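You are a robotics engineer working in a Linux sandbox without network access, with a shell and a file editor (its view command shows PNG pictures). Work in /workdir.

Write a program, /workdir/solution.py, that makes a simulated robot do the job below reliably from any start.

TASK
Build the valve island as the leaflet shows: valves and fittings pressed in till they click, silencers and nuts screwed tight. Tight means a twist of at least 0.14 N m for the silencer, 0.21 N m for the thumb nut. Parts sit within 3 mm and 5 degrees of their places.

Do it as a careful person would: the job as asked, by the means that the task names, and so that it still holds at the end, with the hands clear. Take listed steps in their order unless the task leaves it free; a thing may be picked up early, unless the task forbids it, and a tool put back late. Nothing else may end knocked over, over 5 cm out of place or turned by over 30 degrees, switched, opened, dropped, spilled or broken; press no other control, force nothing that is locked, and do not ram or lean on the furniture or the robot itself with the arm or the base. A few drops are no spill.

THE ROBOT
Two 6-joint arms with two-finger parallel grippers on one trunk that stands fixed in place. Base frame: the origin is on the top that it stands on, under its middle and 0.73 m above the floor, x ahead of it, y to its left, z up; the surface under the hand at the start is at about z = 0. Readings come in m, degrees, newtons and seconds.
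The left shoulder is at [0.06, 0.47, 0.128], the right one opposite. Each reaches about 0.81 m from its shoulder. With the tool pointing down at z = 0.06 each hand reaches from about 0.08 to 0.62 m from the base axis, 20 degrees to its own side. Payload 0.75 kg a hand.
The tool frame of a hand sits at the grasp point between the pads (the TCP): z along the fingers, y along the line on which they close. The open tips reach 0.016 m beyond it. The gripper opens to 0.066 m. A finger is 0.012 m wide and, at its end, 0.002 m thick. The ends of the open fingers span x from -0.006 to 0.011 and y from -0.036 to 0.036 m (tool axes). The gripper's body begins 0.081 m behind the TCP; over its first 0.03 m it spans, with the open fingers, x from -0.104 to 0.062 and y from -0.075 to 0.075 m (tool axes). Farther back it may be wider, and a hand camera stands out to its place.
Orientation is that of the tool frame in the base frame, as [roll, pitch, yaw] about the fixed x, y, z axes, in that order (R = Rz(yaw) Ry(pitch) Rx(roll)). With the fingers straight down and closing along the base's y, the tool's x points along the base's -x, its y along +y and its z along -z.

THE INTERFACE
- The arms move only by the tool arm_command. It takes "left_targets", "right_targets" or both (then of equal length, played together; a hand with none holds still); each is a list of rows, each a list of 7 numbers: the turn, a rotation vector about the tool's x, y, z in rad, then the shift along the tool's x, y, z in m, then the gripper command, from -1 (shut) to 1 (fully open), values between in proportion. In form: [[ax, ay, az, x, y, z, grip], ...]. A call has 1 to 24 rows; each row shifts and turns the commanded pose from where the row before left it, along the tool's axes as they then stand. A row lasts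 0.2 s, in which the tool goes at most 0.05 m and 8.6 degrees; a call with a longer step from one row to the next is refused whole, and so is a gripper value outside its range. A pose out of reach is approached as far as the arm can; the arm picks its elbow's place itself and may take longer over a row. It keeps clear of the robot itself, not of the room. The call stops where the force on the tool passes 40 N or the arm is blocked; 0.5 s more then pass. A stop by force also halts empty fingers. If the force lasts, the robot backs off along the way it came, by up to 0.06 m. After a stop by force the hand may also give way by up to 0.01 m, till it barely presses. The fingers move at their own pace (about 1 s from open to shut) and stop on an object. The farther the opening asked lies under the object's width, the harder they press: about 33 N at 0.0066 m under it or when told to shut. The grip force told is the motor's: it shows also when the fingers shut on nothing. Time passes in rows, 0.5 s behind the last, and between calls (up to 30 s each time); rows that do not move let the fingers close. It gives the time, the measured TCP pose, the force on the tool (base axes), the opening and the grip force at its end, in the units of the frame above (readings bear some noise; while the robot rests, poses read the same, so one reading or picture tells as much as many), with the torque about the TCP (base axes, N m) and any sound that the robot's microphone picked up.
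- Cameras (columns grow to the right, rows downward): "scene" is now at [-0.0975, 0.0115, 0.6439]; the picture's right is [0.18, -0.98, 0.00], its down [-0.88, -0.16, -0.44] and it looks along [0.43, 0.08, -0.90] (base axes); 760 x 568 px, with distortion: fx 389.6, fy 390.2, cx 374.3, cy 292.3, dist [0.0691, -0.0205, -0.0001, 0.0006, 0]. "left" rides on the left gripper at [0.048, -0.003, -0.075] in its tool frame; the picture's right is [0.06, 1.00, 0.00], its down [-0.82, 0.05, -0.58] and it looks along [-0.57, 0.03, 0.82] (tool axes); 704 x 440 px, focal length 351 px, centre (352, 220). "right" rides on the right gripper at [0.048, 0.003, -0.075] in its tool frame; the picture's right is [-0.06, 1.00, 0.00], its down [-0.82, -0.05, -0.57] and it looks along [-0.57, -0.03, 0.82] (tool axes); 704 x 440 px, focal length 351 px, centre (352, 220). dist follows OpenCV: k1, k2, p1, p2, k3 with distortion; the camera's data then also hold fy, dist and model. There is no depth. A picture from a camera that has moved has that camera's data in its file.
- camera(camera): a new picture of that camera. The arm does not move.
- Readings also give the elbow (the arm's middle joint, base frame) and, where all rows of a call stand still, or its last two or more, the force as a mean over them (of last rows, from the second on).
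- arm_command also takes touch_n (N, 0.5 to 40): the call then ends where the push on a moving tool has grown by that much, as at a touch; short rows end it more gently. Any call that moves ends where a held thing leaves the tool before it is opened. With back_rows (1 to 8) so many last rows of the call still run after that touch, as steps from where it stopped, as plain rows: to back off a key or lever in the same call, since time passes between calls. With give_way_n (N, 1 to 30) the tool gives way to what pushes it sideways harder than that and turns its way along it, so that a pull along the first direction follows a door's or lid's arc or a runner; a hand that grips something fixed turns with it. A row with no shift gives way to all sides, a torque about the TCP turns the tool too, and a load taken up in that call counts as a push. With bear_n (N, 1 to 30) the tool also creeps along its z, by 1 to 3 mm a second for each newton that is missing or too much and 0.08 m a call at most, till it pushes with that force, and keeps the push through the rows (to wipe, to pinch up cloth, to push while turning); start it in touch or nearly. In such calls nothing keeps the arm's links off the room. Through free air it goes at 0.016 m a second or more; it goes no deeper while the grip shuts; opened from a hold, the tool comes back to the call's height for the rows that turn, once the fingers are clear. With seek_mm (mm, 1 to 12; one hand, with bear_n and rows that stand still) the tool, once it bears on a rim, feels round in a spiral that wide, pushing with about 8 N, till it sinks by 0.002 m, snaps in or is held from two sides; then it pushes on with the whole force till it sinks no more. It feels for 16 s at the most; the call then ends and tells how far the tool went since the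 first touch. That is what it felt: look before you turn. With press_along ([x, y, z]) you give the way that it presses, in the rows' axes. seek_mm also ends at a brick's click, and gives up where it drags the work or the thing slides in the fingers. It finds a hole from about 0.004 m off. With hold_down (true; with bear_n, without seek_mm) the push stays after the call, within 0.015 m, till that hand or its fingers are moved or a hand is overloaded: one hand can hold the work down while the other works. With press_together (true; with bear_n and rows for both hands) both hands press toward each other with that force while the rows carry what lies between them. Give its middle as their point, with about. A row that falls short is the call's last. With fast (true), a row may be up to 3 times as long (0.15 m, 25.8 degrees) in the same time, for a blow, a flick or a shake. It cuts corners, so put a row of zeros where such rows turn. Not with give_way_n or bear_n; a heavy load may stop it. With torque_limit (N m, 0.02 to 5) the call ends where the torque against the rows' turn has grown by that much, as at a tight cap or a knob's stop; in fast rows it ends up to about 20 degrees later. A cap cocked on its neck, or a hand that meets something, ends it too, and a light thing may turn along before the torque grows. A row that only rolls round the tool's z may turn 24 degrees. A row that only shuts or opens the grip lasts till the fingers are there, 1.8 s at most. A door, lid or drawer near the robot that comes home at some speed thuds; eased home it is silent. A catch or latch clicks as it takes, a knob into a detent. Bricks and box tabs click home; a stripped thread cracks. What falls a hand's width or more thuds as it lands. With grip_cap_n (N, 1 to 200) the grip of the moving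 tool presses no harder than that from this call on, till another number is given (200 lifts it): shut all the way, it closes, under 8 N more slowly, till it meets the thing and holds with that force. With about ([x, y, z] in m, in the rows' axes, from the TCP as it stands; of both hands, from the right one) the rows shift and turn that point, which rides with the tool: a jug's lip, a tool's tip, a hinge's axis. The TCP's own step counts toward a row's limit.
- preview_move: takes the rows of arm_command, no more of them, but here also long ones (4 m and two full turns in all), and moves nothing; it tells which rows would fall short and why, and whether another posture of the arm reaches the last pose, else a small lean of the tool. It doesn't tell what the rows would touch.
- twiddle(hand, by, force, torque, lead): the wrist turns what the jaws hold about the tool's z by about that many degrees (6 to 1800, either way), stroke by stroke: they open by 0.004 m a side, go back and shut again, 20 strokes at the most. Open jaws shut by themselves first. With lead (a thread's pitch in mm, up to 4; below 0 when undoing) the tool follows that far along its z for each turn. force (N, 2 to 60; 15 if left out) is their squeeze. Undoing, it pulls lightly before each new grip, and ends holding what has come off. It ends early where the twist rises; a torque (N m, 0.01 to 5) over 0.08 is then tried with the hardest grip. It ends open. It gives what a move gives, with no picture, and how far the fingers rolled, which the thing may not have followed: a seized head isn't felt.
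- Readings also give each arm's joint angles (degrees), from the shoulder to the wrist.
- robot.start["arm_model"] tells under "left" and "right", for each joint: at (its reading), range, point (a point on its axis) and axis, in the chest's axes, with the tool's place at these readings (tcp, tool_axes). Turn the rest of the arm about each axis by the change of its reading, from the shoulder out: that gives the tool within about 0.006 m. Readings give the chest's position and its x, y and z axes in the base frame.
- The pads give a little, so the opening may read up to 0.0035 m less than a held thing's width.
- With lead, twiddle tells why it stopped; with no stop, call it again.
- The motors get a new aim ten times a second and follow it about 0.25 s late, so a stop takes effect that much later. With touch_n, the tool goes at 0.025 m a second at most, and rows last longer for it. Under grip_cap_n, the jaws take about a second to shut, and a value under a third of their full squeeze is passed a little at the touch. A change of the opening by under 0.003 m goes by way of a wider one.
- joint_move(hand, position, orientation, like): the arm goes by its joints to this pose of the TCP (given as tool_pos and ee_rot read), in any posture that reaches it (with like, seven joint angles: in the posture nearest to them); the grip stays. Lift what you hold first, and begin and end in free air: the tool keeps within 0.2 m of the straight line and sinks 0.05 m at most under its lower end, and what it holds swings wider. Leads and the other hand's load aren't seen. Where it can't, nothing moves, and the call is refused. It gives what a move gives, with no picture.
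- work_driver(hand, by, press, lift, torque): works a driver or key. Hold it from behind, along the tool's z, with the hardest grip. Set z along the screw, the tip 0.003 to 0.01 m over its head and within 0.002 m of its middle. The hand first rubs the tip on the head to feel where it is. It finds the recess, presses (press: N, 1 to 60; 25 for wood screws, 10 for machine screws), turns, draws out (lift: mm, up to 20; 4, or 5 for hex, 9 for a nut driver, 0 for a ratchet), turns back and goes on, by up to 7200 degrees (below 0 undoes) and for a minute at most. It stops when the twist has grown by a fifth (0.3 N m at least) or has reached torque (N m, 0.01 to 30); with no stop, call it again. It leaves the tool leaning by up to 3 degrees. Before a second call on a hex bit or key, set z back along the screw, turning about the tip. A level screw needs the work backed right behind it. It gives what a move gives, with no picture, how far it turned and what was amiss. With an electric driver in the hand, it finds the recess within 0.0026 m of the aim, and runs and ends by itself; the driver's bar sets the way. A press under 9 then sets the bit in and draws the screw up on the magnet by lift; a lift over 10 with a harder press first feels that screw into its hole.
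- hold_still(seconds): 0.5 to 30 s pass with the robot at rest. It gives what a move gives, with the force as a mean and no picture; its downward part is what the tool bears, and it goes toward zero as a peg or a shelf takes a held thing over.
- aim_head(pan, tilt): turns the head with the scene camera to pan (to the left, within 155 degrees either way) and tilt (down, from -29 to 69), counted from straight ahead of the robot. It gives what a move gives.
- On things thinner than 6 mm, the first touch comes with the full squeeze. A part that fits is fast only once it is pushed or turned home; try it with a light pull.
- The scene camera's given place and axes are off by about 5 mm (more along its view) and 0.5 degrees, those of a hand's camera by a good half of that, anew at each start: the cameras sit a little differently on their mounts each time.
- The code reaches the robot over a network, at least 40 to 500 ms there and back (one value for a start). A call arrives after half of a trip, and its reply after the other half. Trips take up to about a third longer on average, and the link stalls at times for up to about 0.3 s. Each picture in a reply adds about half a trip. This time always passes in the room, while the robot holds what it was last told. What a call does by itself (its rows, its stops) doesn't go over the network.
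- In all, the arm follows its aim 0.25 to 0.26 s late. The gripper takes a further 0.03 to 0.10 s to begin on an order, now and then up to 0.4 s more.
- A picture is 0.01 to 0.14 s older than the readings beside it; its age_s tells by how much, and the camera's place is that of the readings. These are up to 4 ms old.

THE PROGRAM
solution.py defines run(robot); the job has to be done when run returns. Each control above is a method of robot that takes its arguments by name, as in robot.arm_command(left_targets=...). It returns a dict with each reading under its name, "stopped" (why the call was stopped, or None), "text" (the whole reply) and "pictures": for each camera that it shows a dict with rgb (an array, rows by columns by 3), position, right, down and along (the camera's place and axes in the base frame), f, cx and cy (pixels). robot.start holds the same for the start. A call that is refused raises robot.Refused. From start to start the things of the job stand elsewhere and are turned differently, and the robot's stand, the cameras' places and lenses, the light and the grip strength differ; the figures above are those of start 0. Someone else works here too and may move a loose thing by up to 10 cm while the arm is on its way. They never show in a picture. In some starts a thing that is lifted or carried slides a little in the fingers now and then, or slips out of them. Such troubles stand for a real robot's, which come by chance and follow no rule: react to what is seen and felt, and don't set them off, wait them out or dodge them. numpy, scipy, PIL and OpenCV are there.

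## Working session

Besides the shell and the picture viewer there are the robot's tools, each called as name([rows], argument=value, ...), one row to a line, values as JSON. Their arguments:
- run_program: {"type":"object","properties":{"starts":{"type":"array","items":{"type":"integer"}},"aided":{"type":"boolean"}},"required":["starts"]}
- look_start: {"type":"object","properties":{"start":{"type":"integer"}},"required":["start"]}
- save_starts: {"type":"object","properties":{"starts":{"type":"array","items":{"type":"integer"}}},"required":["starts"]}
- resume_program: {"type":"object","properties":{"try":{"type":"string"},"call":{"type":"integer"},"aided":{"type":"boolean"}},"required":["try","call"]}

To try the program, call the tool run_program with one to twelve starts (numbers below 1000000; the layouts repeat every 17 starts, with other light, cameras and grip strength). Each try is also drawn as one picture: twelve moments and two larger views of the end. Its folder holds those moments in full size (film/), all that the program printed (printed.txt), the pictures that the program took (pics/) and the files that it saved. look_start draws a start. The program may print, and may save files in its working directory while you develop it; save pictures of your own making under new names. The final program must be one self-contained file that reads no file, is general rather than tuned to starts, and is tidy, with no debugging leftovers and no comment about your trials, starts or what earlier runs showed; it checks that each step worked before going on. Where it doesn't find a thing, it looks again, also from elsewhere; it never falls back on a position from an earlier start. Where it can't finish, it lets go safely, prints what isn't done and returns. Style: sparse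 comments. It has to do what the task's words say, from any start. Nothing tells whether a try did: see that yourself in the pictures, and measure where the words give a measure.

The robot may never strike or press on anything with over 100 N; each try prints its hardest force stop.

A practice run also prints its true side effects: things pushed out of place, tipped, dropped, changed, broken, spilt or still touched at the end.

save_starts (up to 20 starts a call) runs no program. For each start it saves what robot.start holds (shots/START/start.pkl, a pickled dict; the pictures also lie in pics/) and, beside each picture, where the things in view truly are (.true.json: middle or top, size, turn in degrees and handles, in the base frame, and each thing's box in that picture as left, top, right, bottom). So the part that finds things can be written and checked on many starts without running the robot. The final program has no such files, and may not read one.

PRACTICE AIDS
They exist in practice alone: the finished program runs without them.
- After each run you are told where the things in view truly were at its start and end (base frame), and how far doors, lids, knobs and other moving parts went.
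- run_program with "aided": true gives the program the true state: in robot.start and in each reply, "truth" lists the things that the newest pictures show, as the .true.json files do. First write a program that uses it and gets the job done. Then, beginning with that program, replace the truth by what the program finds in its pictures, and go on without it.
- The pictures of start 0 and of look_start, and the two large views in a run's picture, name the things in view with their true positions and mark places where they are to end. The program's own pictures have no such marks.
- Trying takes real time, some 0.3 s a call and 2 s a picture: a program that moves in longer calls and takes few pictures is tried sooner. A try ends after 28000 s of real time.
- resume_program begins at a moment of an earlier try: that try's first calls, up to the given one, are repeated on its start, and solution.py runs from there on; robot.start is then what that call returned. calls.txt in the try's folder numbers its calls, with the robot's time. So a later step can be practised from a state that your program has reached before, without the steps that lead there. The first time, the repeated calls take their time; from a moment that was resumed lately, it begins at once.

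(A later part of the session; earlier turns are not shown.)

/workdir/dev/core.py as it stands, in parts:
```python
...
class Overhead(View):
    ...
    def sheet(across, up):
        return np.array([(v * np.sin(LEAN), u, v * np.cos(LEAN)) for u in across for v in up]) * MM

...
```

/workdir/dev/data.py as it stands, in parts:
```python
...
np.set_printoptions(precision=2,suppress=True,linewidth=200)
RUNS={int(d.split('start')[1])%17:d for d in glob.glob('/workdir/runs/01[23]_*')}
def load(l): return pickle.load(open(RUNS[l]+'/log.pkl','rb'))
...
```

run_program(starts=[35,44,48,50,37,38,39,40,42,45,46,49], aided=true)

```text
start 35: the program ran to its end; ended at 2298 s after 1213 calls; force stops 0; side effects: none; picture: runs/015_start35/film.png
truly, at the start (base frame, m): manifold middle [0.386, -0.006, 0.038], turned -131.0 degrees; clamp rail middle [0.3, 0.409, 0.015], turned 78.0 degrees; kick valve middle [0.095, 0.267, 0.011], turned 9.0 degrees; lift valve middle [0.297, 0.233, 0.03], turned 73.0 degrees; belt valve middle [0.475, 0.217, 0.03], turned -148.0 degrees; tube fitting middle [0.212, -0.05, 0.016], turned -45.0 degrees; tube fitting middle [0.167, 0.025, 0.016], turned 57.0 degrees; tube fitting middle [0.34, -0.359, 0.016], turned -56.0 degrees; tube fitting middle [0.384, -0.414, 0.016], turned -121.0 degrees; silencer middle [0.331, -0.214, 0.026], turned -11.0 degrees; silencer middle [0.488, -0.262, 0.026], turned -116.0 degrees; thumb nut middle [0.477, -0.2, 0.014], turned 4.0 degrees; thumb nut middle [0.232, -0.222, 0.014], turned 6.0 degrees; fittings rack middle [0.39, -0.24, 0.01], turned -90.0 degrees; leaflet middle [0.629, 0.069, 0.133], turned -89.0 degrees; valve rack middle [0.39, 0.33, 0.01], turned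 -90.0 degrees
truly, at the end (base frame, m): manifold middle [0.385, -0.005, 0.038], turned -131.0 degrees; clamp rail middle [0.3, 0.409, 0.015], turned 78.0 degrees; kick valve middle [0.427, 0.022, 0.043], turned -131.0 degrees; lift valve middle [0.406, -0.002, 0.043], turned -131.0 degrees; belt valve middle [0.385, -0.026, 0.043], turned -131.0 degrees; tape valve middle [0.364, -0.051, 0.043], turned -131.0 degrees; tube fitting middle [0.326, -0.018, 0.029], turned 19.0 degrees; tube fitting middle [0.347, 0.006, 0.029], turned 123.0 degrees; tube fitting middle [0.368, 0.03, 0.029], turned -28.0 degrees; tube fitting middle [0.389, 0.054, 0.029], turned 45.0 degrees; silencer middle [0.331, -0.214, 0.026], turned -11.0 degrees; silencer middle [0.488, -0.262, 0.026], turned -116.0 degrees; thumb nut middle [0.477, -0.2, 0.014], turned 4.0 degrees; thumb nut middle [0.232, -0.222, 0.014], turned 6.0 degrees; valve rack middle [0.39, 0.33, 0.01], turned -90.0 degrees; fittings rack middle [0.39, -0.24, 0.01], turned -90.0 degrees
Trying again: the fitting is not home
Trying again: the fitting is not home
Trying again: the fitting is not home
Trying again: the fitting is not home
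Trying again: the fitting is not home
Trying again: the fitting is not home
Trying again: the fitting is not home
Trying again: the fitting is not home
Trying again: the fitting is not home
Trying again: the fitting is not home
Trying again: the fitting is not home
Trying again: the fitting is not home
Trying again: the fitting is not home
Trying again: the fitting is not home
Trying again: the fitting is not home
Trying again: the fitting is not home
Trying again: the fitting is not home
Trying again: the fitting is not home
Trying again: the fitting is not home
Trying again: the fitting is not home
Trying again: the fitting is not home
Trying again: the fitting is not home
Trying again: the fitting is not home
Trying again: the fitting is not home
Trying again: the fitting is not home
Trying again: the fitting is not home
Not done: [('fitting', (-16, -36, 13)), ('silencer', (-112, -26, 15)), ('silencer', (112, -26, 15)), ('rail', (0, 30, 50)), ('nut', (-88, 30, 55.5)), ('nut', (88, 30, 55.5))]

start 44: the program ran to its end; ended at 2063 s after 1143 calls; force stops 0; side effects: none; picture: runs/015_start44/film.png
truly, at the start (base frame, m): manifold middle [0.284, -0.008, 0.038], turned -91.0 degrees; clamp rail middle [0.141, 0.187, 0.015], turned 1.0 degrees; kick valve middle [0.348, 0.433, 0.03], turned 86.0 degrees; lift valve middle [0.415, 0.063, 0.03], turned 151.0 degrees; belt valve middle [0.42, 0.144, 0.011], turned -168.0 degrees; tape valve middle [0.25, 0.318, 0.03], turned -171.0 degrees; tube fitting middle [0.288, -0.347, 0.016], turned -72.0 degrees; tube fitting middle [0.481, -0.291, 0.016], turned -147.0 degrees; tube fitting middle [0.424, -0.408, 0.016], turned 179.0 degrees; tube fitting middle [0.237, -0.25, 0.016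], turned 58.0 degrees; silencer middle [0.474, -0.215, 0.026], turned -174.0 degrees; silencer middle [0.509, -0.144, 0.026], turned -46.0 degrees; thumb nut middle [0.178, 0.057, 0.014], turned 75.0 degrees; thumb nut middle [0.379, -0.438, 0.014], turned 39.0 degrees; fittings rack middle [0.39, -0.29, 0.01], turned -90.0 degrees; valve rack middle [0.458, 0.275, 0.01], turned -81.0 degrees
truly, at the end (base frame, m): manifold middle [0.271, -0.007, 0.038], turned -91.0 degrees; clamp rail middle [0.301, -0.008, 0.065], turned -91.0 degrees; kick valve middle [0.285, 0.04, 0.042], turned -91.0 degrees; lift valve middle [0.285, 0.008, 0.043], turned -91.0 degrees; belt valve middle [0.284, -0.024, 0.043], turned -91.0 degrees; tape valve middle [0.284, -0.056, 0.043], turned -91.0 degrees; tube fitting middle [0.235, 0.041, 0.029], turned 91.0 degrees; tube fitting middle [0.234, -0.055, 0.029], turned 15.0 degrees; tube fitting middle [0.234, -0.023, 0.029], turned -79.0 degrees; tube fitting middle [0.235, 0.009, 0.029], turned -170.0 degrees; silencer middle [0.243, -0.119, 0.041], turned -9.0 degrees; silencer middle [0.246, 0.105, 0.041], turned -77.0 degrees; thumb nut middle [0.303, 0.08, 0.069], turned 103.0 degrees; thumb nut middle [0.301, -0.096, 0.07], turned -138.0 degrees; fittings rack middle [0.39, -0.29, 0.01], turned -90.0 degrees; safety goggles middle [0.65, -0.55, 0.037], turned -78.0 degrees
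The valve island is built.

start 48: the program ran to its end; ended at 2252 s after 1178 calls; force stops 0; side effects: none; picture: runs/015_start48/film.png
truly, at the start (base frame, m): manifold middle [0.225, -0.02, 0.038], turned 2.0 degrees; clamp rail middle [0.3, 0.316, 0.015], turned -104.0 degrees; kick valve middle [0.15, 0.283, 0.03], turned 23.0 degrees; lift valve middle [0.449, 0.078, 0.03], turned 143.0 degrees; belt valve middle [0.153, 0.128, 0.03], turned -14.0 degrees; tube fitting middle [0.297, -0.367, 0.016], turned -108.0 degrees; tube fitting middle [0.497, -0.39, 0.016], turned 95.0 degrees; tube fitting middle [0.275, -0.298, 0.016], turned -12.0 degrees; tube fitting middle [0.097, -0.229, 0.016], turned -81.0 degrees; silencer middle [0.475, -0.23, 0.012], turned 112.0 degrees; silencer middle [0.292, -0.223, 0.026], turned 146.0 degrees; thumb nut middle [0.424, -0.161, 0.014], turned -169.0 degrees; thumb nut middle [0.326, -0.51, 0.014], turned -133.0 degrees; fittings rack middle [0.39, -0.34, 0.01], turned -90.0 degrees; valve rack middle [0.39, 0.23, 0.01], turned -90.0 degrees; leaflet middle [0.66, -0.121, 0.133], turned -93.0 degrees
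truly, at the end (base frame, m): manifold middle [0.242, -0.041, 0.038], turned -1.0 degrees; clamp rail middle [0.243, -0.01, 0.065], turned 178.0 degrees; kick valve middle [0.194, -0.025, 0.043], turned -1.0 degrees; lift valve middle [0.226, -0.026, 0.043], turned -1.0 degrees; belt valve middle [0.258, -0.027, 0.043], turned -1.0 degrees; tape valve middle [0.29, -0.028, 0.043], turned -1.0 degrees; tube fitting middle [0.193, -0.076, 0.029], turned 163.0 degrees; tube fitting middle [0.289, -0.078, 0.029], turned -13.0 degrees; tube fitting middle [0.257, -0.077, 0.029], turned -148.0 degrees; tube fitting middle [0.225, -0.076, 0.029], turned 108.0 degrees; silencer middle [0.129, -0.064, 0.041], turned 38.0 degrees; silencer middle [0.353, -0.069, 0.041], turned -10.0 degrees; thumb nut middle [0.154, -0.007, 0.069], turned -141.0 degrees; thumb nut middle [0.33, -0.012, 0.074], turned 162.0 degrees; fittings rack middle [0.39, -0.34, 0.01], turned -90.0 degrees; safety goggles middle [0.65, -0.6, 0.037], turned -78.0 degrees
Trying again: the fitting is not home
Trying again: the manifold is not where it was
Trying again: the manifold is not where it was
Trying again: the manifold is not where it was
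Trying again: the manifold is not where it was
Trying again: the manifold is not where it was
Trying again: the manifold is not where it was
Trying again: the manifold is not where it was
Trying again: the manifold is not where it was
Trying again: the manifold is not where it was
Trying again: the manifold is not where it was
Trying again: the manifold is not where it was
Trying again: the manifold is not where it was
Trying again: the manifold is not where it was
Trying again: the manifold is not where it was
Trying again: the manifold is not where it was
Trying again: the manifold is not where it was
Trying again: the manifold is not where it was
Trying again: the manifold is not where it was
Trying again: the manifold is not where it was
Trying again: the manifold is not where it was
Trying again: the manifold is not where it was
Trying again: the manifold is not where it was
Trying again: the manifold is not where it was
Trying again: the manifold is not where it was
Trying again: the manifold is not where it was
Not done: [('nut', (88, 30, 55.5))]

start 50: the program ran to its end; ended at 2288 s after 1169 calls; force stops 2, the hardest at 40 N; side effects: isle fitting1 is still touched; picture: runs/015_start50/film.png
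truly, at the start (base frame, m): manifold middle [0.358, 0.049, 0.038], turned -180.0 degrees; clamp rail middle [0.163, 0.328, 0.015], turned 76.0 degrees; kick valve middle [0.329, 0.413, 0.03], turned -162.0 degrees; lift valve middle [0.259, 0.214, 0.03], turned 162.0 degrees; belt valve middle [0.517, 0.255, 0.011], turned -177.0 degrees; tape valve middle [0.416, 0.404, 0.03], turned -6.0 degrees; tube fitting middle [0.28, -0.267, 0.016], turned 62.0 degrees; tube fitting middle [0.307, -0.197, 0.016], turned -146.0 degrees; tube fitting middle [0.341, -0.131, 0.016], turned -135.0 degrees; tube fitting middle [0.261, -0.398, 0.016], turned 62.0 degrees; silencer middle [0.377, -0.257, 0.026], turned 147.0 degrees; silencer middle [0.174, -0.29, 0.026], turned 120.0 degrees; thumb nut middle [0.278, -0.136, 0.014], turned 1.0 degrees; thumb nut middle [0.387, -0.094, 0.014], turned 70.0 degrees; valve rack middle [0.44, 0.23, 0.01], turned -84.0 degrees; leaflet middle [0.644, 0.031, 0.133], turned -89.0 degrees
truly, at the end (base frame, m): manifold middle [0.365, 0.097, 0.049], turned -165.0 degrees; clamp rail middle [0.163, 0.328, 0.015], turned 76.0 degrees; kick valve middle [0.416, 0.093, 0.054], turned -165.0 degrees; lift valve middle [0.384, 0.087, 0.052], turned -165.0 degrees; belt valve middle [0.353, 0.079, 0.051], turned -165.0 degrees; tape valve middle [0.323, 0.07, 0.049], turned -165.0 degrees; tube fitting middle [0.34, 0.129, 0.046], turned -76.0 degrees; tube fitting middle [0.322, 0.12, 0.084], turned -152.0 degrees; tube fitting middle [0.43, 0.446, 0.008], turned 147.0 degrees; silencer middle [0.377, -0.257, 0.026], turned 147.0 degrees; silencer middle [0.174, -0.29, 0.026], turned 120.0 degrees; thumb nut middle [0.278, -0.136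, 0.014], turned 1.0 degrees; thumb nut middle [0.387, -0.094, 0.014], turned 70.0 degrees; valve rack middle [0.44, 0.235, 0.01], turned -85.0 degrees; leaflet middle [0.644, 0.031, 0.133], turned -89.0 degrees; fittings rack middle [0.45, -0.321, 0.01], turned -79.0 degrees
Trying again: the fitting is not home
Trying again: the fitting is not in its seat
Trying again: the fitting is not as it was seen
Trying again: no fitting can be taken
Trying again: there is no room for the fingers beside the fitting
Trying again: no fitting can be taken
Trying again: there is no room for the fingers beside the fitting
Trying again: no fitting can be taken
Trying again: there is no room for the fingers beside the fitting
Trying again: the arm was stopped: stopped in row 5 (left hand): the force on the tool passed its limit at 40 N (the readings are from after the stop); the commanded pose is now the measured one
Trying again: the fitting is not as it was seen
Trying again: the arm was stopped: stopped in row 4 (left hand): the force on the tool passed its limit at 40 N (the readings are from after the stop); the commanded pose is now the measured one
Trying again: the manifold is not where it was
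Trying again: the manifold is not where it was
Trying again: the manifold is not where it was
Trying again: the manifold is not where it was
Trying again: the manifold is not where it was
Trying again: the manifold is not where it was
Trying again: the manifold is not where it was
Trying again: the manifold is not where it was
Trying again: the manifold is not where it was
Trying again: the manifold is not where it was
Trying again: the manifold is not where it was
Trying again: the manifold is not where it was
Trying again: the manifold is not where it was
Trying again: the manifold is not where it was
Not done: [('fitting', (48, -36, 13)), ('silencer', (-112, -26, 15)), ('silencer', (112, -26, 15)), ('rail', (0, 30, 50)), ('nut', (-88, 30, 55.5)), ('nut', (88, 30, 55.5))]

start 37: the program ran to its end; ended at 3025 s after 1200 calls; force stops 0; side effects: none; picture: runs/015_start37/film.png
truly, at the start (base frame, m): manifold middle [0.391, 0.056, 0.038], turned -90.0 degrees; clamp rail middle [0.261, 0.468, 0.015], turned -74.0 degrees; kick valve middle [0.505, 0.356, 0.03], turned 168.0 degrees; lift valve middle [0.242, 0.24, 0.03], turned -37.0 degrees; belt valve middle [0.315, 0.25, 0.03], turned 3.0 degrees; tape valve middle [0.157, 0.308, 0.03], turned -5.0 degrees; tube fitting middle [0.307, -0.273, 0.016], turned 151.0 degrees; tube fitting middle [0.312, -0.155, 0.016], turned 32.0 degrees; tube fitting middle [0.354, -0.328, 0.016], turned 20.0 degrees; tube fitting middle [0.497, -0.279, 0.016], turned 131.0 degrees; silencer middle [0.246, 0.088, 0.026], turned 113.0 degrees; silencer middle [0.292, 0.009, 0.026], turned -112.0 degrees; thumb nut middle [0.186, -0.059, 0.014], turned -151.0 degrees; thumb nut middle [0.229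, -0.008, 0.014], turned 90.0 degrees; leaflet middle [0.634, 0.069, 0.133], turned -77.0 degrees; fittings rack middle [0.39, -0.19, 0.01], turned -90.0 degrees
truly, at the end (base frame, m): manifold middle [0.386, 0.062, 0.038], turned -90.0 degrees; clamp rail middle [0.261, 0.468, 0.015], turned -74.0 degrees; kick valve middle [0.4, 0.11, 0.043], turned -90.0 degrees; lift valve middle [0.4, 0.078, 0.043], turned -90.0 degrees; belt valve middle [0.4, 0.046, 0.043], turned -90.0 degrees; tape valve middle [0.4, 0.014, 0.043], turned -90.0 degrees; tube fitting middle [0.35, 0.045, 0.029], turned 162.0 degrees; tube fitting middle [0.35, 0.109, 0.029], turned -54.0 degrees; tube fitting middle [0.351, 0.013, 0.029], turned 169.0 degrees; tube fitting middle [0.35, 0.077, 0.029], turned 166.0 degrees; silencer middle [0.36, 0.174, 0.041], turned -91.0 degrees; silencer middle [0.251, 0.01, 0.012], turned -113.0 degrees; thumb nut middle [0.186, -0.059, 0.014], turned -151.0 degrees; thumb nut middle [0.229, -0.008, 0.014], turned 90.0 degrees; valve rack middle [0.39, 0.38, 0.01], turned -90.0 degrees
Trying again: the tape is not home
Trying again: the tape is not in its seat
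Trying again: the tape is not as it was seen
Trying again: the fitting is not home
Trying again: the fitting is not in its seat
Trying again: the fitting is not home
Trying again: the fitting is not in its seat
Trying again: the fitting is not as it was seen
Trying again: no fitting can be taken
Trying again: the fitting is not as it was seen
Trying again: no fitting can be taken
Trying again: the arm was stopped: stopped in row 6 (left hand): the held thing left the tool; the commanded pose is now the measured one
Trying again: no silencer can be taken
Trying again: no silencer can be taken
Trying again: no silencer can be taken
Trying again: no silencer can be taken
Trying again: no silencer can be taken
Trying again: no silencer can be taken
Trying again: no silencer can be taken
Trying again: no silencer can be taken
Trying again: no silencer can be taken
Trying again: no silencer can be taken
Trying again: no silencer can be taken
Trying again: no silencer can be taken
Trying again: no silencer can be taken
Trying again: no silencer can be taken
Not done: [('silencer', (112, -26, 15)), ('rail', (0, 30, 50)), ('nut', (-88, 30, 55.5)), ('nut', (88, 30, 55.5))]

start 38: the program ran to its end; ended at 2471 s after 963 calls; force stops 0; side effects: none; picture: runs/015_start38/film.png
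truly, at the start (base frame, m): manifold middle [0.409, -0.01, 0.038], turned -114.0 degrees; clamp rail middle [0.156, 0.101, 0.015], turned 19.0 degrees; kick valve middle [0.203, 0.225, 0.03], turned 27.0 degrees; lift valve middle [0.193, 0.327, 0.03], turned -105.0 degrees; belt valve middle [0.501, 0.207, 0.03], turned 142.0 degrees; tape valve middle [0.329, 0.444, 0.03], turned 63.0 degrees; tube fitting middle [0.534, -0.249, 0.016], turned -36.0 degrees; tube fitting middle [0.53, -0.182, 0.016], turned 175.0 degrees; tube fitting middle [0.273, 0.016, 0.016], turned -36.0 degrees; tube fitting middle [0.467, -0.176, 0.016], turned 166.0 degrees; silencer middle [0.197, 0.01, 0.026], turned 171.0 degrees; silencer middle [0.342, -0.424, 0.026], turned -178.0 degrees; thumb nut middle [0.231, -0.118, 0.014], turned -105.0 degrees; thumb nut middle [0.202, -0.26, 0.014], turned -63.0 degrees; fittings rack middle [0.39, -0.29, 0.01], turned -90.0 degrees; valve rack middle [0.39, 0.28, 0.01], turned -90.0 degrees
truly, at the end (base frame, m): manifold middle [0.409, -0.01, 0.038], turned -114.0 degrees; clamp rail middle [0.156, 0.101, 0.015], turned 19.0 degrees; kick valve middle [0.441, 0.028, 0.043], turned -114.0 degrees; lift valve middle [0.428, -0.002, 0.043], turned -114.0 degrees; belt valve middle [0.415, -0.031, 0.043], turned -114.0 degrees; tape valve middle [0.402, -0.06, 0.043], turned -114.0 degrees; tube fitting middle [0.37, -0.01, 0.029], turned -32.0 degrees; tube fitting middle [0.382, 0.019, 0.029], turned 175.0 degrees; tube fitting middle [0.395, 0.439, 0.007], turned 90.0 degrees; tube fitting middle [0.356, -0.039, 0.029], turned -67.0 degrees; silencer middle [0.197, 0.01, 0.026], turned 171.0 degrees; silencer middle [0.342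, -0.424, 0.026], turned -178.0 degrees; thumb nut middle [0.231, -0.118, 0.014], turned -105.0 degrees; thumb nut middle [0.202, -0.26, 0.014], turned -63.0 degrees; fittings rack middle [0.39, -0.29, 0.01], turned -90.0 degrees; valve rack middle [0.39, 0.28, 0.01], turned -90.0 degrees
Trying again: the belt is not home
Trying again: the fitting is not home
Trying again: the fitting is not in its seat
Trying again: the fitting is not home
Trying again: the fitting is not home
Trying again: no fitting can be taken
Trying again: no fitting can be taken
Trying again: no fitting can be taken
Trying again: no fitting can be taken
Trying again: no fitting can be taken
Trying again: no fitting can be taken
Trying again: no fitting can be taken
Trying again: no fitting can be taken
Trying again: no fitting can be taken
Trying again: no fitting can be taken
Trying again: no fitting can be taken
Trying again: no fitting can be taken
Trying again: no fitting can be taken
Trying again: no fitting can be taken
Trying again: no fitting can be taken
Trying again: no fitting can be taken
Trying again: no fitting can be taken
Trying again: no fitting can be taken
Trying again: no fitting can be taken
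Trying again: no fitting can be taken
Trying again: no fitting can be taken
Not done: [('fitting', (-48, -36, 13)), ('silencer', (-112, -26, 15)), ('silencer', (112, -26, 15)), ('rail', (0, 30, 50)), ('nut', (-88, 30, 55.5)), ('nut', (88, 30, 55.5))]

start 39: the program ran to its end; ended at 2871 s after 1396 calls; force stops 4, the hardest at 43 N; side effects: none; picture: runs/015_start39/film.png
truly, at the start (base frame, m): manifold middle [0.418, 0.02, 0.038], turned -95.0 degrees; clamp rail middle [0.188, 0.029, 0.015], turned 140.0 degrees; kick valve middle [0.289, 0.176, 0.03], turned -51.0 degrees; lift valve middle [0.16, 0.172, 0.03], turned 142.0 degrees; belt valve middle [0.324, 0.455, 0.03], turned 27.0 degrees; tape valve middle [0.51, 0.222, 0.03], turned -63.0 degrees; tube fitting middle [0.429, -0.171, 0.016], turned 68.0 degrees; tube fitting middle [0.54, -0.353, 0.016], turned -4.0 degrees; tube fitting middle [0.263, -0.182, 0.016], turned 63.0 degrees; tube fitting middle [0.157, -0.256, 0.016], turned 58.0 degrees; silencer middle [0.435, -0.4, 0.026], turned -95.0 degrees; silencer middle [0.344, -0.16, 0.026], turned 77.0 degrees; thumb nut middle [0.32, -0.083, 0.014], turned 116.0 degrees; thumb nut middle [0.19, -0.396, 0.014], turned 1.0 degrees; fittings rack middle [0.38, -0.3, 0.01], turned -91.0 degrees; valve rack middle [0.39, 0.28, 0.01], turned -90.0 degrees
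truly, at the end (base frame, m): manifold middle [0.418, 0.009, 0.038], turned -95.0 degrees; clamp rail middle [0.45, 0.008, 0.066], turned -95.0 degrees; kick valve middle [0.436, 0.056, 0.043], turned -95.0 degrees; lift valve middle [0.433, 0.024, 0.043], turned -95.0 degrees; belt valve middle [0.431, -0.008, 0.043], turned -95.0 degrees; tape valve middle [0.428, -0.04, 0.043], turned -95.0 degrees; tube fitting middle [0.379, -0.036, 0.029], turned -162.0 degrees; tube fitting middle [0.387, 0.06, 0.029], turned -23.0 degrees; tube fitting middle [0.381, -0.004, 0.029], turned -155.0 degrees; tube fitting middle [0.384, 0.028, 0.029], turned 171.0 degrees; silencer middle [0.402, 0.123, 0.041], turned 173.0 degrees; silencer middle [0.383, -0.1, 0.041], turned -151.0 degrees; thumb nut middle [0.442, -0.081, 0.073], turned 66.0 degrees; thumb nut middle [0.19, -0.396, 0.014], turned 1.0 degrees; fittings rack middle [0.38, -0.3, 0.01], turned -91.0 degrees; valve rack middle [0.39, 0.28, 0.01], turned -90.0 degrees
Trying again: the belt is not home
Trying again: the belt is not home
Trying again: the tape is not home
Trying again: the tape is not in its seat
Trying again: the tape is not as it was seen
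Trying again: the tape is not held as it should be
Trying again: the tape is not home
Trying again: the fingers shut to 31 mm on the tape
Trying again: the manifold is not where it was
Trying again: the nut is not home
Trying again: the manifold is not where it was
Trying again: the fingers shut to 0 mm on the nut
Trying again: the arm was stopped: stopped in row 3 (right hand): the held thing left the tool; the commanded pose is now the measured one
Trying again: the manifold is not where it was
Trying again: the manifold is not where it was
Trying again: the manifold is not where it was
Trying again: the manifold is not where it was
Trying again: the manifold is not where it was
Trying again: the manifold is not where it was
Trying again: the manifold is not where it was
Trying again: the manifold is not where it was
Trying again: the manifold is not where it was
Trying again: the manifold is not where it was
Trying again: the manifold is not where it was
Trying again: the manifold is not where it was
Trying again: the manifold is not where it was
Not done: [('nut', (-88, 30, 55.5)), ('nut', (88, 30, 55.5))]

start 40: the program ran to its end; ended at 2396 s after 1278 calls; force stops 0; side effects: none; picture: runs/015_start40/film.png
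truly, at the start (base frame, m): manifold middle [0.356, 0.094, 0.038], turned -9.0 degrees; clamp rail middle [0.1, 0.106, 0.015], turned 79.0 degrees; kick valve middle [0.514, 0.233, 0.03], turned -71.0 degrees; lift valve middle [0.193, 0.415, 0.03], turned 1.0 degrees; belt valve middle [0.187, -0.057, 0.03], turned -74.0 degrees; tape valve middle [0.205, 0.348, 0.03], turned 108.0 degrees; tube fitting middle [0.287, -0.32, 0.016], turned -64.0 degrees; tube fitting middle [0.534, -0.171, 0.016], turned -103.0 degrees; tube fitting middle [0.43, -0.054, 0.016], turned 172.0 degrees; tube fitting middle [0.218, -0.263, 0.016], turned -139.0 degrees; silencer middle [0.182, -0.121, 0.026], turned -139.0 degrees; silencer middle [0.317, -0.057, 0.026], turned -131.0 degrees; thumb nut middle [0.294, -0.123, 0.014], turned 121.0 degrees; thumb nut middle [0.255, -0.052, 0.014], turned 124.0 degrees; fittings rack middle [0.39, -0.29, 0.01], turned -90.0 degrees; valve rack middle [0.39, 0.28, 0.01], turned -90.0 degrees
truly, at the end (base frame, m): manifold middle [0.354, 0.116, 0.038], turned -8.0 degrees; clamp rail middle [0.359, 0.147, 0.065], turned 171.0 degrees; kick valve middle [0.309, 0.137, 0.042], turned -8.0 degrees; lift valve middle [0.341, 0.133, 0.043], turned -8.0 degrees; belt valve middle [0.372, 0.128, 0.043], turned -8.0 degrees; tape valve middle [0.404, 0.123, 0.043], turned -8.0 degrees; tube fitting middle [0.397, 0.074, 0.029], turned 76.0 degrees; tube fitting middle [0.333, 0.083, 0.029], turned -65.0 degrees; tube fitting middle [0.302, 0.088, 0.029], turned -174.0 degrees; tube fitting middle [0.365, 0.078, 0.029], turned 87.0 degrees; silencer middle [0.461, 0.074, 0.041], turned -42.0 degrees; silencer middle [0.24, 0.107, 0.041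], turned -9.0 degrees; thumb nut middle [0.446, 0.134, 0.069], turned -152.0 degrees; thumb nut middle [0.272, 0.16, 0.069], turned 151.0 degrees; fittings rack middle [0.39, -0.29, 0.01], turned -90.0 degrees; valve rack middle [0.39, 0.28, 0.01], turned -90.0 degrees
Trying again: the belt is not as it was seen
Trying again: the fitting is not home
Trying again: the fitting is not home
Trying again: the fitting is not home
Trying again: the manifold is not where it was
Trying again: the manifold is not where it was
Trying again: the manifold is not where it was
Trying again: the manifold is not where it was
The valve island is built.

start 42: the program ran to its end; ended at 2481 s after 1502 calls; force stops 2, the hardest at 48 N; side effects: none; picture: runs/015_start42/film.png
truly, at the start (base frame, m): manifold middle [0.317, -0.05, 0.038], turned -85.0 degrees; clamp rail middle [0.24, 0.33, 0.015], turned -75.0 degrees; kick valve middle [0.427, 0.379, 0.03], turned 114.0 degrees; lift valve middle [0.521, 0.013, 0.03], turned -23.0 degrees; belt valve middle [0.49, 0.203, 0.03], turned 139.0 degrees; tape valve middle [0.263, 0.135, 0.03], turned 104.0 degrees; tube fitting middle [0.095, -0.341, 0.016], turned 60.0 degrees; tube fitting middle [0.477, -0.194, 0.016], turned 62.0 degrees; tube fitting middle [0.223, -0.172, 0.016], turned -169.0 degrees; tube fitting middle [0.322, -0.454, 0.016], turned 171.0 degrees; silencer middle [0.226, -0.106, 0.026], turned -174.0 degrees; silencer middle [0.269, -0.279, 0.026], turned 58.0 degrees; thumb nut middle [0.486, -0.076, 0.014], turned -34.0 degrees; thumb nut middle [0.453, -0.142, 0.014], turned 139.0 degrees; fittings rack middle [0.39, -0.34, 0.01], turned -90.0 degrees; valve rack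 middle [0.39, 0.23, 0.01], turned -90.0 degrees
truly, at the end (base frame, m): manifold middle [0.303, -0.058, 0.038], turned -92.0 degrees; clamp rail middle [0.335, -0.059, 0.065], turned 88.0 degrees; kick valve middle [0.319, -0.01, 0.043], turned -92.0 degrees; lift valve middle [0.318, -0.042, 0.043], turned -92.0 degrees; belt valve middle [0.317, -0.074, 0.043], turned -92.0 degrees; tape valve middle [0.316, -0.106, 0.042], turned -92.0 degrees; tube fitting middle [0.268, -0.04, 0.029], turned 9.0 degrees; tube fitting middle [0.267, -0.072, 0.029], turned -149.0 degrees; tube fitting middle [0.269, -0.008, 0.029], turned -50.0 degrees; tube fitting middle [0.265, -0.104, 0.029], turned -56.0 degrees; silencer middle [0.273, -0.169, 0.041], turned 149.0 degrees; silencer middle [0.282, 0.055, 0.041], turned 14.0 degrees; thumb nut middle [0.338, 0.029, 0.069], turned -15.0 degrees; thumb nut middle [0.331, -0.147, 0.069], turned 144.0 degrees; fittings rack middle [0.39, -0.34, 0.01], turned -90.0 degrees; safety goggles middle [0.65, -0.6, 0.037], turned -78.0 degrees
Trying again: the tape is not home
Trying again: the arm was stopped: stopped in row 4 (right hand): the force on the tool passed its limit at 48 N (the readings are from after the stop); the commanded pose is now the measured one
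Trying again: the arm was stopped: stopped in row 6 (left hand): the held thing left the tool; the commanded pose is now the measured one
Trying again: the fitting is not home
Trying again: the fitting is not in its seat
Trying again: the silencer is not as it was seen
Trying again: the arm was stopped: stopped in row 1 (right hand): the held thing left the tool; the commanded pose is now the measured one
Trying again: the manifold is not where it was
The valve island is built.

start 45: the program ran to its end; ended at 1429 s after 507 calls; force stops 0; side effects: none; picture: runs/015_start45/film.png
truly, at the start (base frame, m): manifold middle [0.226, -0.098, 0.038], turned 12.0 degrees; clamp rail middle [0.074, 0.245, 0.015], turned 72.0 degrees; kick valve middle [0.229, 0.166, 0.03], turned -117.0 degrees; lift valve middle [0.422, -0.06, 0.03], turned -157.0 degrees; belt valve middle [0.466, 0.194, 0.03], turned -8.0 degrees; tape valve middle [0.244, 0.099, 0.03], turned 98.0 degrees; tube fitting middle [0.316, 0.018, 0.016], turned -66.0 degrees; tube fitting middle [0.201, -0.39, 0.016], turned 173.0 degrees; tube fitting middle [0.46, -0.168, 0.016], turned 104.0 degrees; tube fitting middle [0.235, -0.455, 0.016], turned -97.0 degrees; silencer middle [0.305, -0.409, 0.026], turned -63.0 degrees; silencer middle [0.451, -0.353, 0.026], turned -146.0 degrees; thumb nut middle [0.248, -0.306, 0.014], turned -7.0 degrees; thumb nut middle [0.179, -0.296, 0.014], turned 133.0 degrees; fittings rack middle [0.349, -0.308, 0.01], turned -105.0 degrees; valve rack middle [0.34, 0.23, 0.01], turned -90.0 degrees
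truly, at the end (base frame, m): manifold middle [0.226, -0.098, 0.038], turned 12.0 degrees; clamp rail middle [0.074, 0.245, 0.015], turned 72.0 degrees; kick valve middle [0.176, -0.094, 0.043], turned 12.0 degrees; lift valve middle [0.207, -0.088, 0.043], turned 12.0 degrees; belt valve middle [0.442, -0.443, 0.034], turned 91.0 degrees; tape valve middle [0.27, -0.075, 0.043], turned 12.0 degrees; tube fitting middle [0.316, 0.018, 0.016], turned -66.0 degrees; tube fitting middle [0.201, -0.39, 0.016], turned 173.0 degrees; tube fitting middle [0.46, -0.168, 0.016], turned 104.0 degrees; tube fitting middle [0.235, -0.455, 0.016], turned -97.0 degrees; silencer middle [0.305, -0.409, 0.026], turned -63.0 degrees; silencer middle [0.451, -0.353, 0.026], turned -146.0 degrees; thumb nut middle [0.248, -0.306, 0.014], turned -7.0 degrees; thumb nut middle [0.179, -0.296, 0.014], turned 133.0 degrees; fittings rack middle [0.349, -0.308, 0.01], turned -105.0 degrees; safety goggles middle [0.6, -0.6, 0.037], turned -78.0 degrees
Trying again: the belt is not as it was seen
Trying again: the belt is not as it was seen
Trying again: the belt is not as it was seen
Trying again: the belt is not as it was seen
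Trying again: no belt can be taken
Trying again: the belt is not as it was seen
Trying again: no belt can be taken
Trying again: the belt is not as it was seen
Trying again: the belt is not as it was seen
Trying again: the belt is not as it was seen
Trying again: the belt is not as it was seen
Trying again: the belt is not as it was seen
Trying again: the belt is not as it was seen
Trying again: the belt is not as it was seen
Trying again: no belt can be taken
Trying again: the belt is not as it was seen
Trying again: no belt can be taken
Trying again: the belt is not as it was seen
Trying again: the belt is not as it was seen
Trying again: the belt is not as it was seen
Trying again: no belt can be taken
Trying again: the belt is not as it was seen
Trying again: the belt is not as it was seen
Trying again: no belt can be taken
Trying again: the belt is not as it was seen
Trying again: the belt is not as it was seen
Not done: [('belt', (16, 14.2, 13)), ('fitting', (-48, -36, 13)), ('fitting', (-16, -36, 13)), ('fitting', (16, -36, 13)), ('fitting', (48, -36, 13)), ('silencer', (-112, -26, 15)), ('silencer', (112, -26, 15)), ('rail', (0, 30, 50)), ('nut', (-88, 30, 55.5)), ('nut', (88, 30, 55.5))]

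start 46: the program ran to its end; ended at 2389 s after 897 calls; force stops 0; side effects: none; picture: runs/015_start46/film.png
truly, at the start (base frame, m): manifold middle [0.214, -0.051, 0.038], turned 102.0 degrees; clamp rail middle [0.397, 0.135, 0.015], turned -172.0 degrees; kick valve middle [0.363, -0.038, 0.03], turned -55.0 degrees; lift valve middle [0.265, 0.216, 0.03], turned 73.0 degrees; belt valve middle [0.179, 0.318, 0.03], turned -161.0 degrees; tape valve middle [0.433, 0.032, 0.03], turned -98.0 degrees; tube fitting middle [0.231, -0.316, 0.016], turned 169.0 degrees; tube fitting middle [0.359, -0.116, 0.016], turned -63.0 degrees; tube fitting middle [0.48, -0.141, 0.016], turned 63.0 degrees; tube fitting middle [0.242, -0.358, 0.016], turned 57.0 degrees; silencer middle [0.309, -0.346, 0.026], turned 97.0 degrees; silencer middle [0.321, -0.24, 0.026], turned 42.0 degrees; thumb nut middle [0.5, -0.378, 0.014], turned 13.0 degrees; thumb nut middle [0.074, -0.328, 0.014], turned -118.0 degrees; valve rack middle [0.39, 0.28, 0.01], turned -90.0 degrees; fittings rack middle [0.39, -0.29, 0.01], turned -90.0 degrees
truly, at the end (base frame, m): manifold middle [0.208, -0.055, 0.038], turned 99.0 degrees; clamp rail middle [0.397, 0.135, 0.015], turned -172.0 degrees; kick valve middle [0.202, -0.105, 0.043], turned 99.0 degrees; lift valve middle [0.197, -0.073, 0.043], turned 99.0 degrees; belt valve middle [0.192, -0.041, 0.043], turned 99.0 degrees; tape valve middle [0.187, -0.01, 0.043], turned 99.0 degrees; tube fitting middle [0.237, -0.002, 0.029], turned 105.0 degrees; tube fitting middle [0.246, -0.065, 0.029], turned -96.0 degrees; tube fitting middle [0.251, -0.097, 0.029], turned 13.0 degrees; tube fitting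 middle [0.241, -0.034, 0.029], turned 38.0 degrees; silencer middle [0.251, -0.162, 0.041], turned -75.0 degrees; silencer middle [0.321, -0.24, 0.026], turned 42.0 degrees; thumb nut middle [0.5, -0.378, 0.014], turned 13.0 degrees; thumb nut middle [0.074, -0.328, 0.014], turned -118.0 degrees; fittings rack middle [0.39, -0.29, 0.01], turned -90.0 degrees; valve rack middle [0.39, 0.28, 0.01], turned -90.0 degrees
Trying again: there is no room for the fingers beside the silencer
Trying again: no silencer can be taken
Trying again: no silencer can be taken
Trying again: no silencer can be taken
Trying again: no silencer can be taken
Trying again: no silencer can be taken
Trying again: no silencer can be taken
Trying again: no silencer can be taken
Trying again: no silencer can be taken
Trying again: no silencer can be taken
Trying again: no silencer can be taken
Trying again: no silencer can be taken
Trying again: no silencer can be taken
Trying again: no silencer can be taken
Trying again: no silencer can be taken
Trying again: no silencer can be taken
Trying again: no silencer can be taken
Trying again: no silencer can be taken
Trying again: no silencer can be taken
Trying again: no silencer can be taken
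Trying again: no silencer can be taken
Trying again: no silencer can be taken
Trying again: no silencer can be taken
Trying again: no silencer can be taken
Trying again: no silencer can be taken
Trying again: no silencer can be taken
Not done: [('silencer', (112, -26, 15)), ('rail', (0, 30, 50)), ('nut', (-88, 30, 55.5)), ('nut', (88, 30, 55.5))]

start 49: the program ran to its end; ended at 2137 s after 1250 calls; force stops 0; side effects: none; picture: runs/015_start49/film.png
truly, at the start (base frame, m): manifold middle [0.323, 0.105, 0.038], turned -95.0 degrees; clamp rail middle [0.036, 0.257, 0.015], turned -8.0 degrees; kick valve middle [0.221, 0.181, 0.03], turned -178.0 degrees; lift valve middle [0.203, 0.402, 0.03], turned -41.0 degrees; belt valve middle [0.458, 0.197, 0.03], turned 124.0 degrees; tape valve middle [0.437, 0.096, 0.03], turned 117.0 degrees; tube fitting middle [0.466, -0.294, 0.016], turned 64.0 degrees; tube fitting middle [0.193, 0.093, 0.016], turned 150.0 degrees; tube fitting middle [0.266, -0.145, 0.016], turned -15.0 degrees; tube fitting middle [0.34, -0.309, 0.016], turned 108.0 degrees; silencer middle [0.308, -0.147, 0.026], turned -46.0 degrees; silencer middle [0.462, -0.118, 0.026], turned 107.0 degrees; thumb nut middle [0.206, -0.053, 0.014], turned 13.0 degrees; thumb nut middle [0.534, -0.129, 0.014], turned -29.0 degrees; fittings rack middle [0.39, -0.19, 0.01], turned -90.0 degrees; leaflet middle [0.62, 0.154, 0.133], turned -91.0 degrees
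truly, at the end (base frame, m): manifold middle [0.308, 0.106, 0.038], turned -91.0 degrees; clamp rail middle [0.338, 0.106, 0.065], turned -91.0 degrees; kick valve middle [0.323, 0.154, 0.042], turned -91.0 degrees; lift valve middle [0.322, 0.122, 0.042], turned -91.0 degrees; belt valve middle [0.322, 0.09, 0.043], turned -91.0 degrees; tape valve middle [0.321, 0.058, 0.043], turned -91.0 degrees; tube fitting middle [0.272, 0.091, 0.029], turned -133.0 degrees; tube fitting middle [0.271, 0.059, 0.029], turned 46.0 degrees; tube fitting middle [0.273, 0.155, 0.029], turned 80.0 degrees; tube fitting middle [0.273, 0.123, 0.029], turned 16.0 degrees; silencer middle [0.284, 0.219, 0.041], turned -116.0 degrees; silencer middle [0.28, -0.005, 0.041], turned -43.0 degrees; thumb nut middle [0.341, 0.194, 0.069], turned -151.0 degrees; thumb nut middle [0.338, 0.018, 0.069], turned 8.0 degrees; valve rack middle [0.39, 0.38, 0.01], turned -90.0 degrees
The valve island is built.
```

```bash
cd /workdir; cat > dev/ctx.py <<'EOF'
import sys,glob
# ctx.py RUN pattern nth before after
d=glob.glob('/workdir/runs/*_start'+sys.argv[1]) if '_' not in sys.argv[1] else glob.glob('/workdir/runs/'+sys.argv[1].replace('_','_start'))
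L=open(sorted(d)[-1]+'/out.txt').read().split('\n'); idx=[i for i,l in enumerate(L) if sys.argv[2] in l]; i=idx[int(sys.argv[3])]
skip=sys.argv[6].split(',') if len(sys.argv)>6 else []
print('==',sys.argv[1],i)
for l in L[max(0,i-int(sys.argv[4])):i+int(sys.argv[5])+1]:
    if not any(l.strip().startswith(s) for s in skip): print(l.strip().replace('manifold','M').replace('-0.0','0').replace(' 0.0',' 0')[:150])
EOF
python dev/ctx.py 35 SETBACK 0 16 16 held; python dev/ctx.py 50 SETBACK 0 16 8; python dev/ctx.py 38 SETBACK 1 14 6; python dev/ctx.py 37 SETBACK 3 14 5
```

```text
== 35 324
see #160 M 0.55 -0.1 -0.1 -0.1 -0.3 -0.2 1.0
rel -0.2 0.1 0.2 -0.6 -0.7 30.4
see #162 M 0.58 -0.2 -0.1 -0.1 0 -0.1 -0.1
rel 0 -0.1 0 0.1 1.1 14.6
see #164 M 0.59 -0.2 0 0 -0.1 -0.1 -0.2
rel 0.2 0.1 0.2 -0.5 0.3 16.3
down 0 -0.1 0 0.8 -0.3 8.9 [-0.4 -0.5  2.2]
feel -0.3 0 0.1 0.3 -0.9 5.7 [ 0.5 -1.3  2.3]
press 6 -0.2 0.2 0 -0.2 0.2 2.4 [ 4.  -5.6 10.1] False
press 10 -0.3 0.1 0 -0.2 0.2 1.9 [ 4.3 -5.8 13. ] False
press 14 -0.6 0.2 0 -0.3 0.1 1.4 [ 5.1 -5.4 14.7] False
press 18 -0.5 0.2 0 -0.6 0.5 -2.3 [ 4.6 -7.9 15.7] True
see #165 M 0.57 0 0.1 0 0.2 0 0.5
seated #166 0.31 0.8 -0.2 0 -0.3 0.1 -0.6
SETBACK the fitting is not home
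see #167 M 0.66 0 0 0.1 -0.2 0.1 -0.1
scan #168 7 of 7
see #169 M 0.57 -0.1 0.1 -0.1 0.3 0.4 0.1
seated #170 0.44 0.4 -0.7 0 -0.1 0.1 -2.9
see #171 M 0.58 -0.1 0.1 0 -0.1 0 0
see #172 M 0.54 -0.1 0.2 0.1 0 -0.4 -0.6
press 6 0.2 -0.1 0.2 0.2 0.1 -3.3 [ 1.2 -1.8  9.1] False
press 10 0.1 -0.1 0.2 0.2 0 -3.4 [-1.1  0.5 12.3] False
press 14 0 -0.1 0.4 0.2 0 -3.6 [ 1.7 -1.6 15.6] False
press 18 -0.4 0 0.7 -0.2 -0.2 -4.6 [ 3.2 -3.9 16.4] False
press 23 -0.4 0.1 0.7 -0.4 -0.3 -5.3 [  7.7 -10.1  25.9] False
see #173 M 0.58 0 0 0 -0.3 0.2 1.1
seated #174 0.50 1.6 -0.4 0 0 0.1 -1.5
SETBACK the fitting is not home
see #175 M 0.66 0 0 0 0.1 -0.1 -0.1
scan #176 7 of 7
== 50 201
see #98 M 0.63 -0.1 0.1 0.1 0 0 -0.1
rel -0.1 0.3 0.1 -1.4 0.1 15.4
held #99 0.66 0 0 0 0 0 0.1 gap 13.6
see #100 M 0.60 -0.1 0 0 0 0.2 0.2
rel 0 -0.4 0.1 0.4 0.2 17.8
down 0.1 -0.2 0.1 0.7 0.1 9.2 [-0.2  1.   1.7]
feel 0.3 -0.3 -0.1 0.7 0 9.0 [-1.3 -0.5  6.8]
feel 0.7 -0.3 -0.8 -0.5 -1.8 9.0 [-0.6 -0.5  7.5]
feel 1.3 -0.3 -1.3 -1.8 -2.0 7.7 [ 0.3 -0.2  7.6]
press 6 3.1 -0.4 -1.8 -2.8 6.1 3.5 [ 3.5 -2.2  6.7] False
press 10 5.8 -0.3 -3.4 -4.7 11.2 -0.9 [ 5.2 -5.5  8.4] False
press 14 9.2 0.4 -5.3 -9.2 20.7 -8.5 [ 1.6 -3.1 13.3] False
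press 18 13.0 3.2 -8.5 -22.8 28.9 -28.5 [ 0.3 -2.6  9.1] False
press 23 16.4 2.7 -11.3 -23.0 29.3 -28.5 [-1.8 -6.8 25.1] False
see #101 M 0.60 0 0.1 0.2 0.4 0.4 -0.1
seated #102 0.28 -0.2 0.1 0 -0.1 0 -0.1
SETBACK the fitting is not home
see #103 M 0.84 0 0 -0.2 -0.4 -0.3 -0.1
scan #104 10 of 10
see #105 M 0.68 0.3 0.3 -0.2 -0.8 -1.4 -0.9
seated #106 0.18 -0.2 0.3 0 0 -0.1 9.0
SETBACK the fitting is not in its seat
see #107 M 0.84 0 0 0 -0.3 0.2 -0.1
scan #108 11 of 11 fitting lies
plan 4.2 fitting right (15, 0, 0) None
== 38 231
see #114 M 0.58 0.4 0.2 0.2 -0.1 -0.2 0.3
rel 0.4 0.2 -0.3 -1.5 -1.1 16.7
held #115 0.60 0 0.1 0 -0.2 0 0.3 gap 13.4
see #116 M 0.60 0.3 0.1 0 0 0.1 0
rel 0.1 -0.2 0 0.4 0.3 17.7
down -0.1 -0.1 0 0.6 -0.1 11.6 [0.1 0.3 1.5]
feel 0.4 0 -0.3 -1.5 2.5 6.8 [1.1 1.4 2.9]
press 6 1.8 -1.0 -0.9 1.8 10.9 2.2 [0.1 2.8 9.7] False
press 10 3.1 -2.4 -1.6 4.1 15.0 -2.0 [ 3.7  5.9 13.7] False
press 14 4.5 -4.3 -3.0 4.9 16.0 -2.0 [ 5.3  3.  20.9] False
press 18 6.7 -6.9 -5.2 6.2 17.6 -1.9 [ 4.6  3.7 24.4] False
press 23 8.4 -9.1 -6.9 6.5 17.5 -1.5 [ 7.7  4.6 29.7] False
see #117 M 0.65 0.2 -0.2 0 -0.3 -0.1 -0.3
seated #118 0.20 0 0.3 0 0.1 0 -2.6
SETBACK the fitting is not home
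see #119 M 0.67 0 0.1 0 0.1 0.3 -0.1
scan #120 10 of 10
see #121 M 0.62 -0.2 0.1 0 0.3 -0.1 -0.3
seated #122 0.20 -0.1 0.4 0 0.5 -0.1 0.8
SETBACK the fitting is not in its seat
see #123 M 0.67 0 0.1 0 -0.1 0.1 -0.1
== 37 239
see #120 M 0.52 0 -0.1 0 -0.2 0 0
rel 12.9 -22.1 0.3 10.6 6.0 16.9
held #121 0.55 0 -0.1 0 0 0 0 gap 13.6
see #122 M 0.54 0.1 0 0.1 1.6 0.1 -1.5
rel 0.3 -0.1 -0.2 -0.8 -0.8 16.6
down -0.4 0.2 -0.4 -0.6 0.1 9.1 [1.2 3.1 1.1]
feel -0.2 -0.3 -0.5 1.4 1.9 6.3 [1.9 3.1 2.9]
press 6 1.2 -3.2 -1.2 15.2 8.8 -3.1 [-1.2  0.9  5.5] False
press 10 0.9 -5.8 -2.7 16.9 9.0 -3.0 [ 5.4  4.9 12.3] False
press 14 1.0 -9.5 -4.9 20.8 10.6 -3.4 [ 4.3 -1.3 16.4] False
press 18 4.9 -14.9 -6.7 45.2 27.4 -24.9 [-2.7 -5.   9.6] False
press 23 4.8 -19.0 -9.3 45.8 27.0 -24.1 [ 7.   4.8 24.7] False
see #123 M 0.81 0 0.1 0 -0.2 -0.4 0.3
seated #124 0.12 0 -0.2 0 -0.3 0.1 10.0
SETBACK the fitting is not home
see #125 M 0.74 0 0 -0.1 -0.1 -0.3 -0.1
scan #126 10 of 10 silencer lies
see #127 M 0.72 0.6 -0.2 0 2.8 1.0 1.4
seated #128 0.21 0.9 0.3 0 0 0.2 9.1
SETBACK the fitting is not in its seat
```

```bash
cd /workdir; cat > dev/sheet.py <<'EOF'
import sys,glob,cv2,numpy as np
# sheet.py scale cols START/n[:crop] ...
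sc=float(sys.argv[1]); cols=int(sys.argv[2]); ims=[]; d=None; crop=None
for k in sys.argv[3:]:
    if '/' in k: s,k=k.split('/',1); d=sorted(glob.glob('/workdir/runs/*_start'+s if '_' not in s else '/workdir/runs/'+s.replace('_','_start')))[-1]
    if ':' in k: k,c=k.split(':'); crop=[int(v) for v in c.split(',')] if c else None
    f=sorted(glob.glob(f'{d}/d{int(k):03d}_*.jpg') if k.isdigit() else glob.glob(f'{d}/{k}'))[0]
    im=cv2.imread(f)
    if crop: im=im[crop[1]:crop[3],crop[0]:crop[2]]
    im=cv2.resize(im,None,fx=sc,fy=sc,interpolation=cv2.INTER_AREA); cv2.putText(im,d.split('start')[1]+' '+f.split('/')[-1][:-4],(4,14),0,.5,(0,0,255),1); ims.append(im)
h=max(i.shape[0] for i in ims); w=max(i.shape[1] for i in ims)
ims=[cv2.copyMakeBorder(i,0,h-i.shape[0],0,w-i.shape[1],0) for i in ims]
while len(ims)%cols: ims.append(ims[0]*0)
cv2.imwrite('/workdir/v/a.png',np.vstack([np.hstack(ims[k:k+cols]) for k in range(0,len(ims),cols)]))
EOF
python dev/sheet.py 1 3 50/99:480,200,940,620 38/115 37/121 50/100 38/116 37/122; python dev/ctx.py 50 SETBACK 0 34 -16 see; python dev/ctx.py 38 SETBACK 1 32 -14 see;  python dev/ctx.py 37 SETBACK 3 32 -14 see
```

```text
== 50 201
miss 0.1 -0.2 0 14.9 -0.2 25.1
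miss 0 -0.3 0.2 -2.5 0.9 -2.7
miss -0.2 -0.2 0 -0.2 -0.2 0.6
held #90 0.73 0 -0.5 0 0.2 0.2 0 gap 13.6
give 3.1 (-48, -36, 13) slant 29
held #91 0.75 0 0.1 0 0.2 0 0.1 gap 13.6
rel 0 -0.5 0.2 -5.8 13.6 56.5
held #93 0.70 0 -0.1 0 0.1 0 -0.1 gap 13.6
rel 0 -0.3 0.3 0.2 0.5 32.2
held #95 0.68 -0.1 0 0 0 0 0.1 gap 13.6
rel -0.2 0 -0.3 -0.2 0.9 15.6
held #97 0.69 0 0 0 0.1 0 -0.1 gap 13.6
== 38 231
overlap 0.94
miss -0.2 -0.3 0.1 1.1 -1.8 28.0
miss 0.4 0 -0.2 0.1 -0.8 -1.1
held #106 0.70 0.1 -0.6 0 -0.5 -0.1 -0.5 gap 13.4
give 1.7 (48, -36, 13) slant 1
held #107 0.73 0 -0.2 0 0.1 -0.1 -0.3 gap 13.4
rel 0.8 -0.2 0.1 -0.1 -0.8 54.0
held #109 0.75 -0.2 -0.1 0 0 0 -0.1 gap 13.4
rel 0.5 0.1 -0.1 -1.2 0.9 30.2
held #111 0.57 0.1 -22.8 0 0.3 -0.1 -0.3 gap 13.4
rel 20.1 -11.5 -0.3 3.8 10.2 16.2
held #113 0.61 0 0.1 0 -0.2 -0.1 0.3 gap 13.4
== 37 239
overlap 0.94
miss 0 0 0.1 -1.1 -0.9 27.2
miss -0.1 -0.4 0.2 -1.0 -0.4 -1.1
held #112 0.72 0.3 -0.2 0 -0.3 0 -0.1 gap 13.6
give 2.1 (48, -36, 13) slant 1
held #113 0.75 0.1 -0.1 0 -0.1 -0.1 0.1 gap 13.6
rel -2.1 0.1 0.2 1.6 -3.1 54.3
held #115 0.70 -0.2 -0.1 0 0.1 0 -0.2 gap 13.6
rel 0.6 0 0.1 -1.3 1.1 27.4
held #117 0.62 0.1 0.2 0 -0.1 -0.1 0.2 gap 13.6
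rel 0.1 0.2 -0.4 0.4 2.3 15.8
held #119 0.56 0 -25.4 0 -0.1 -0.2 1.1 gap 13.6
```

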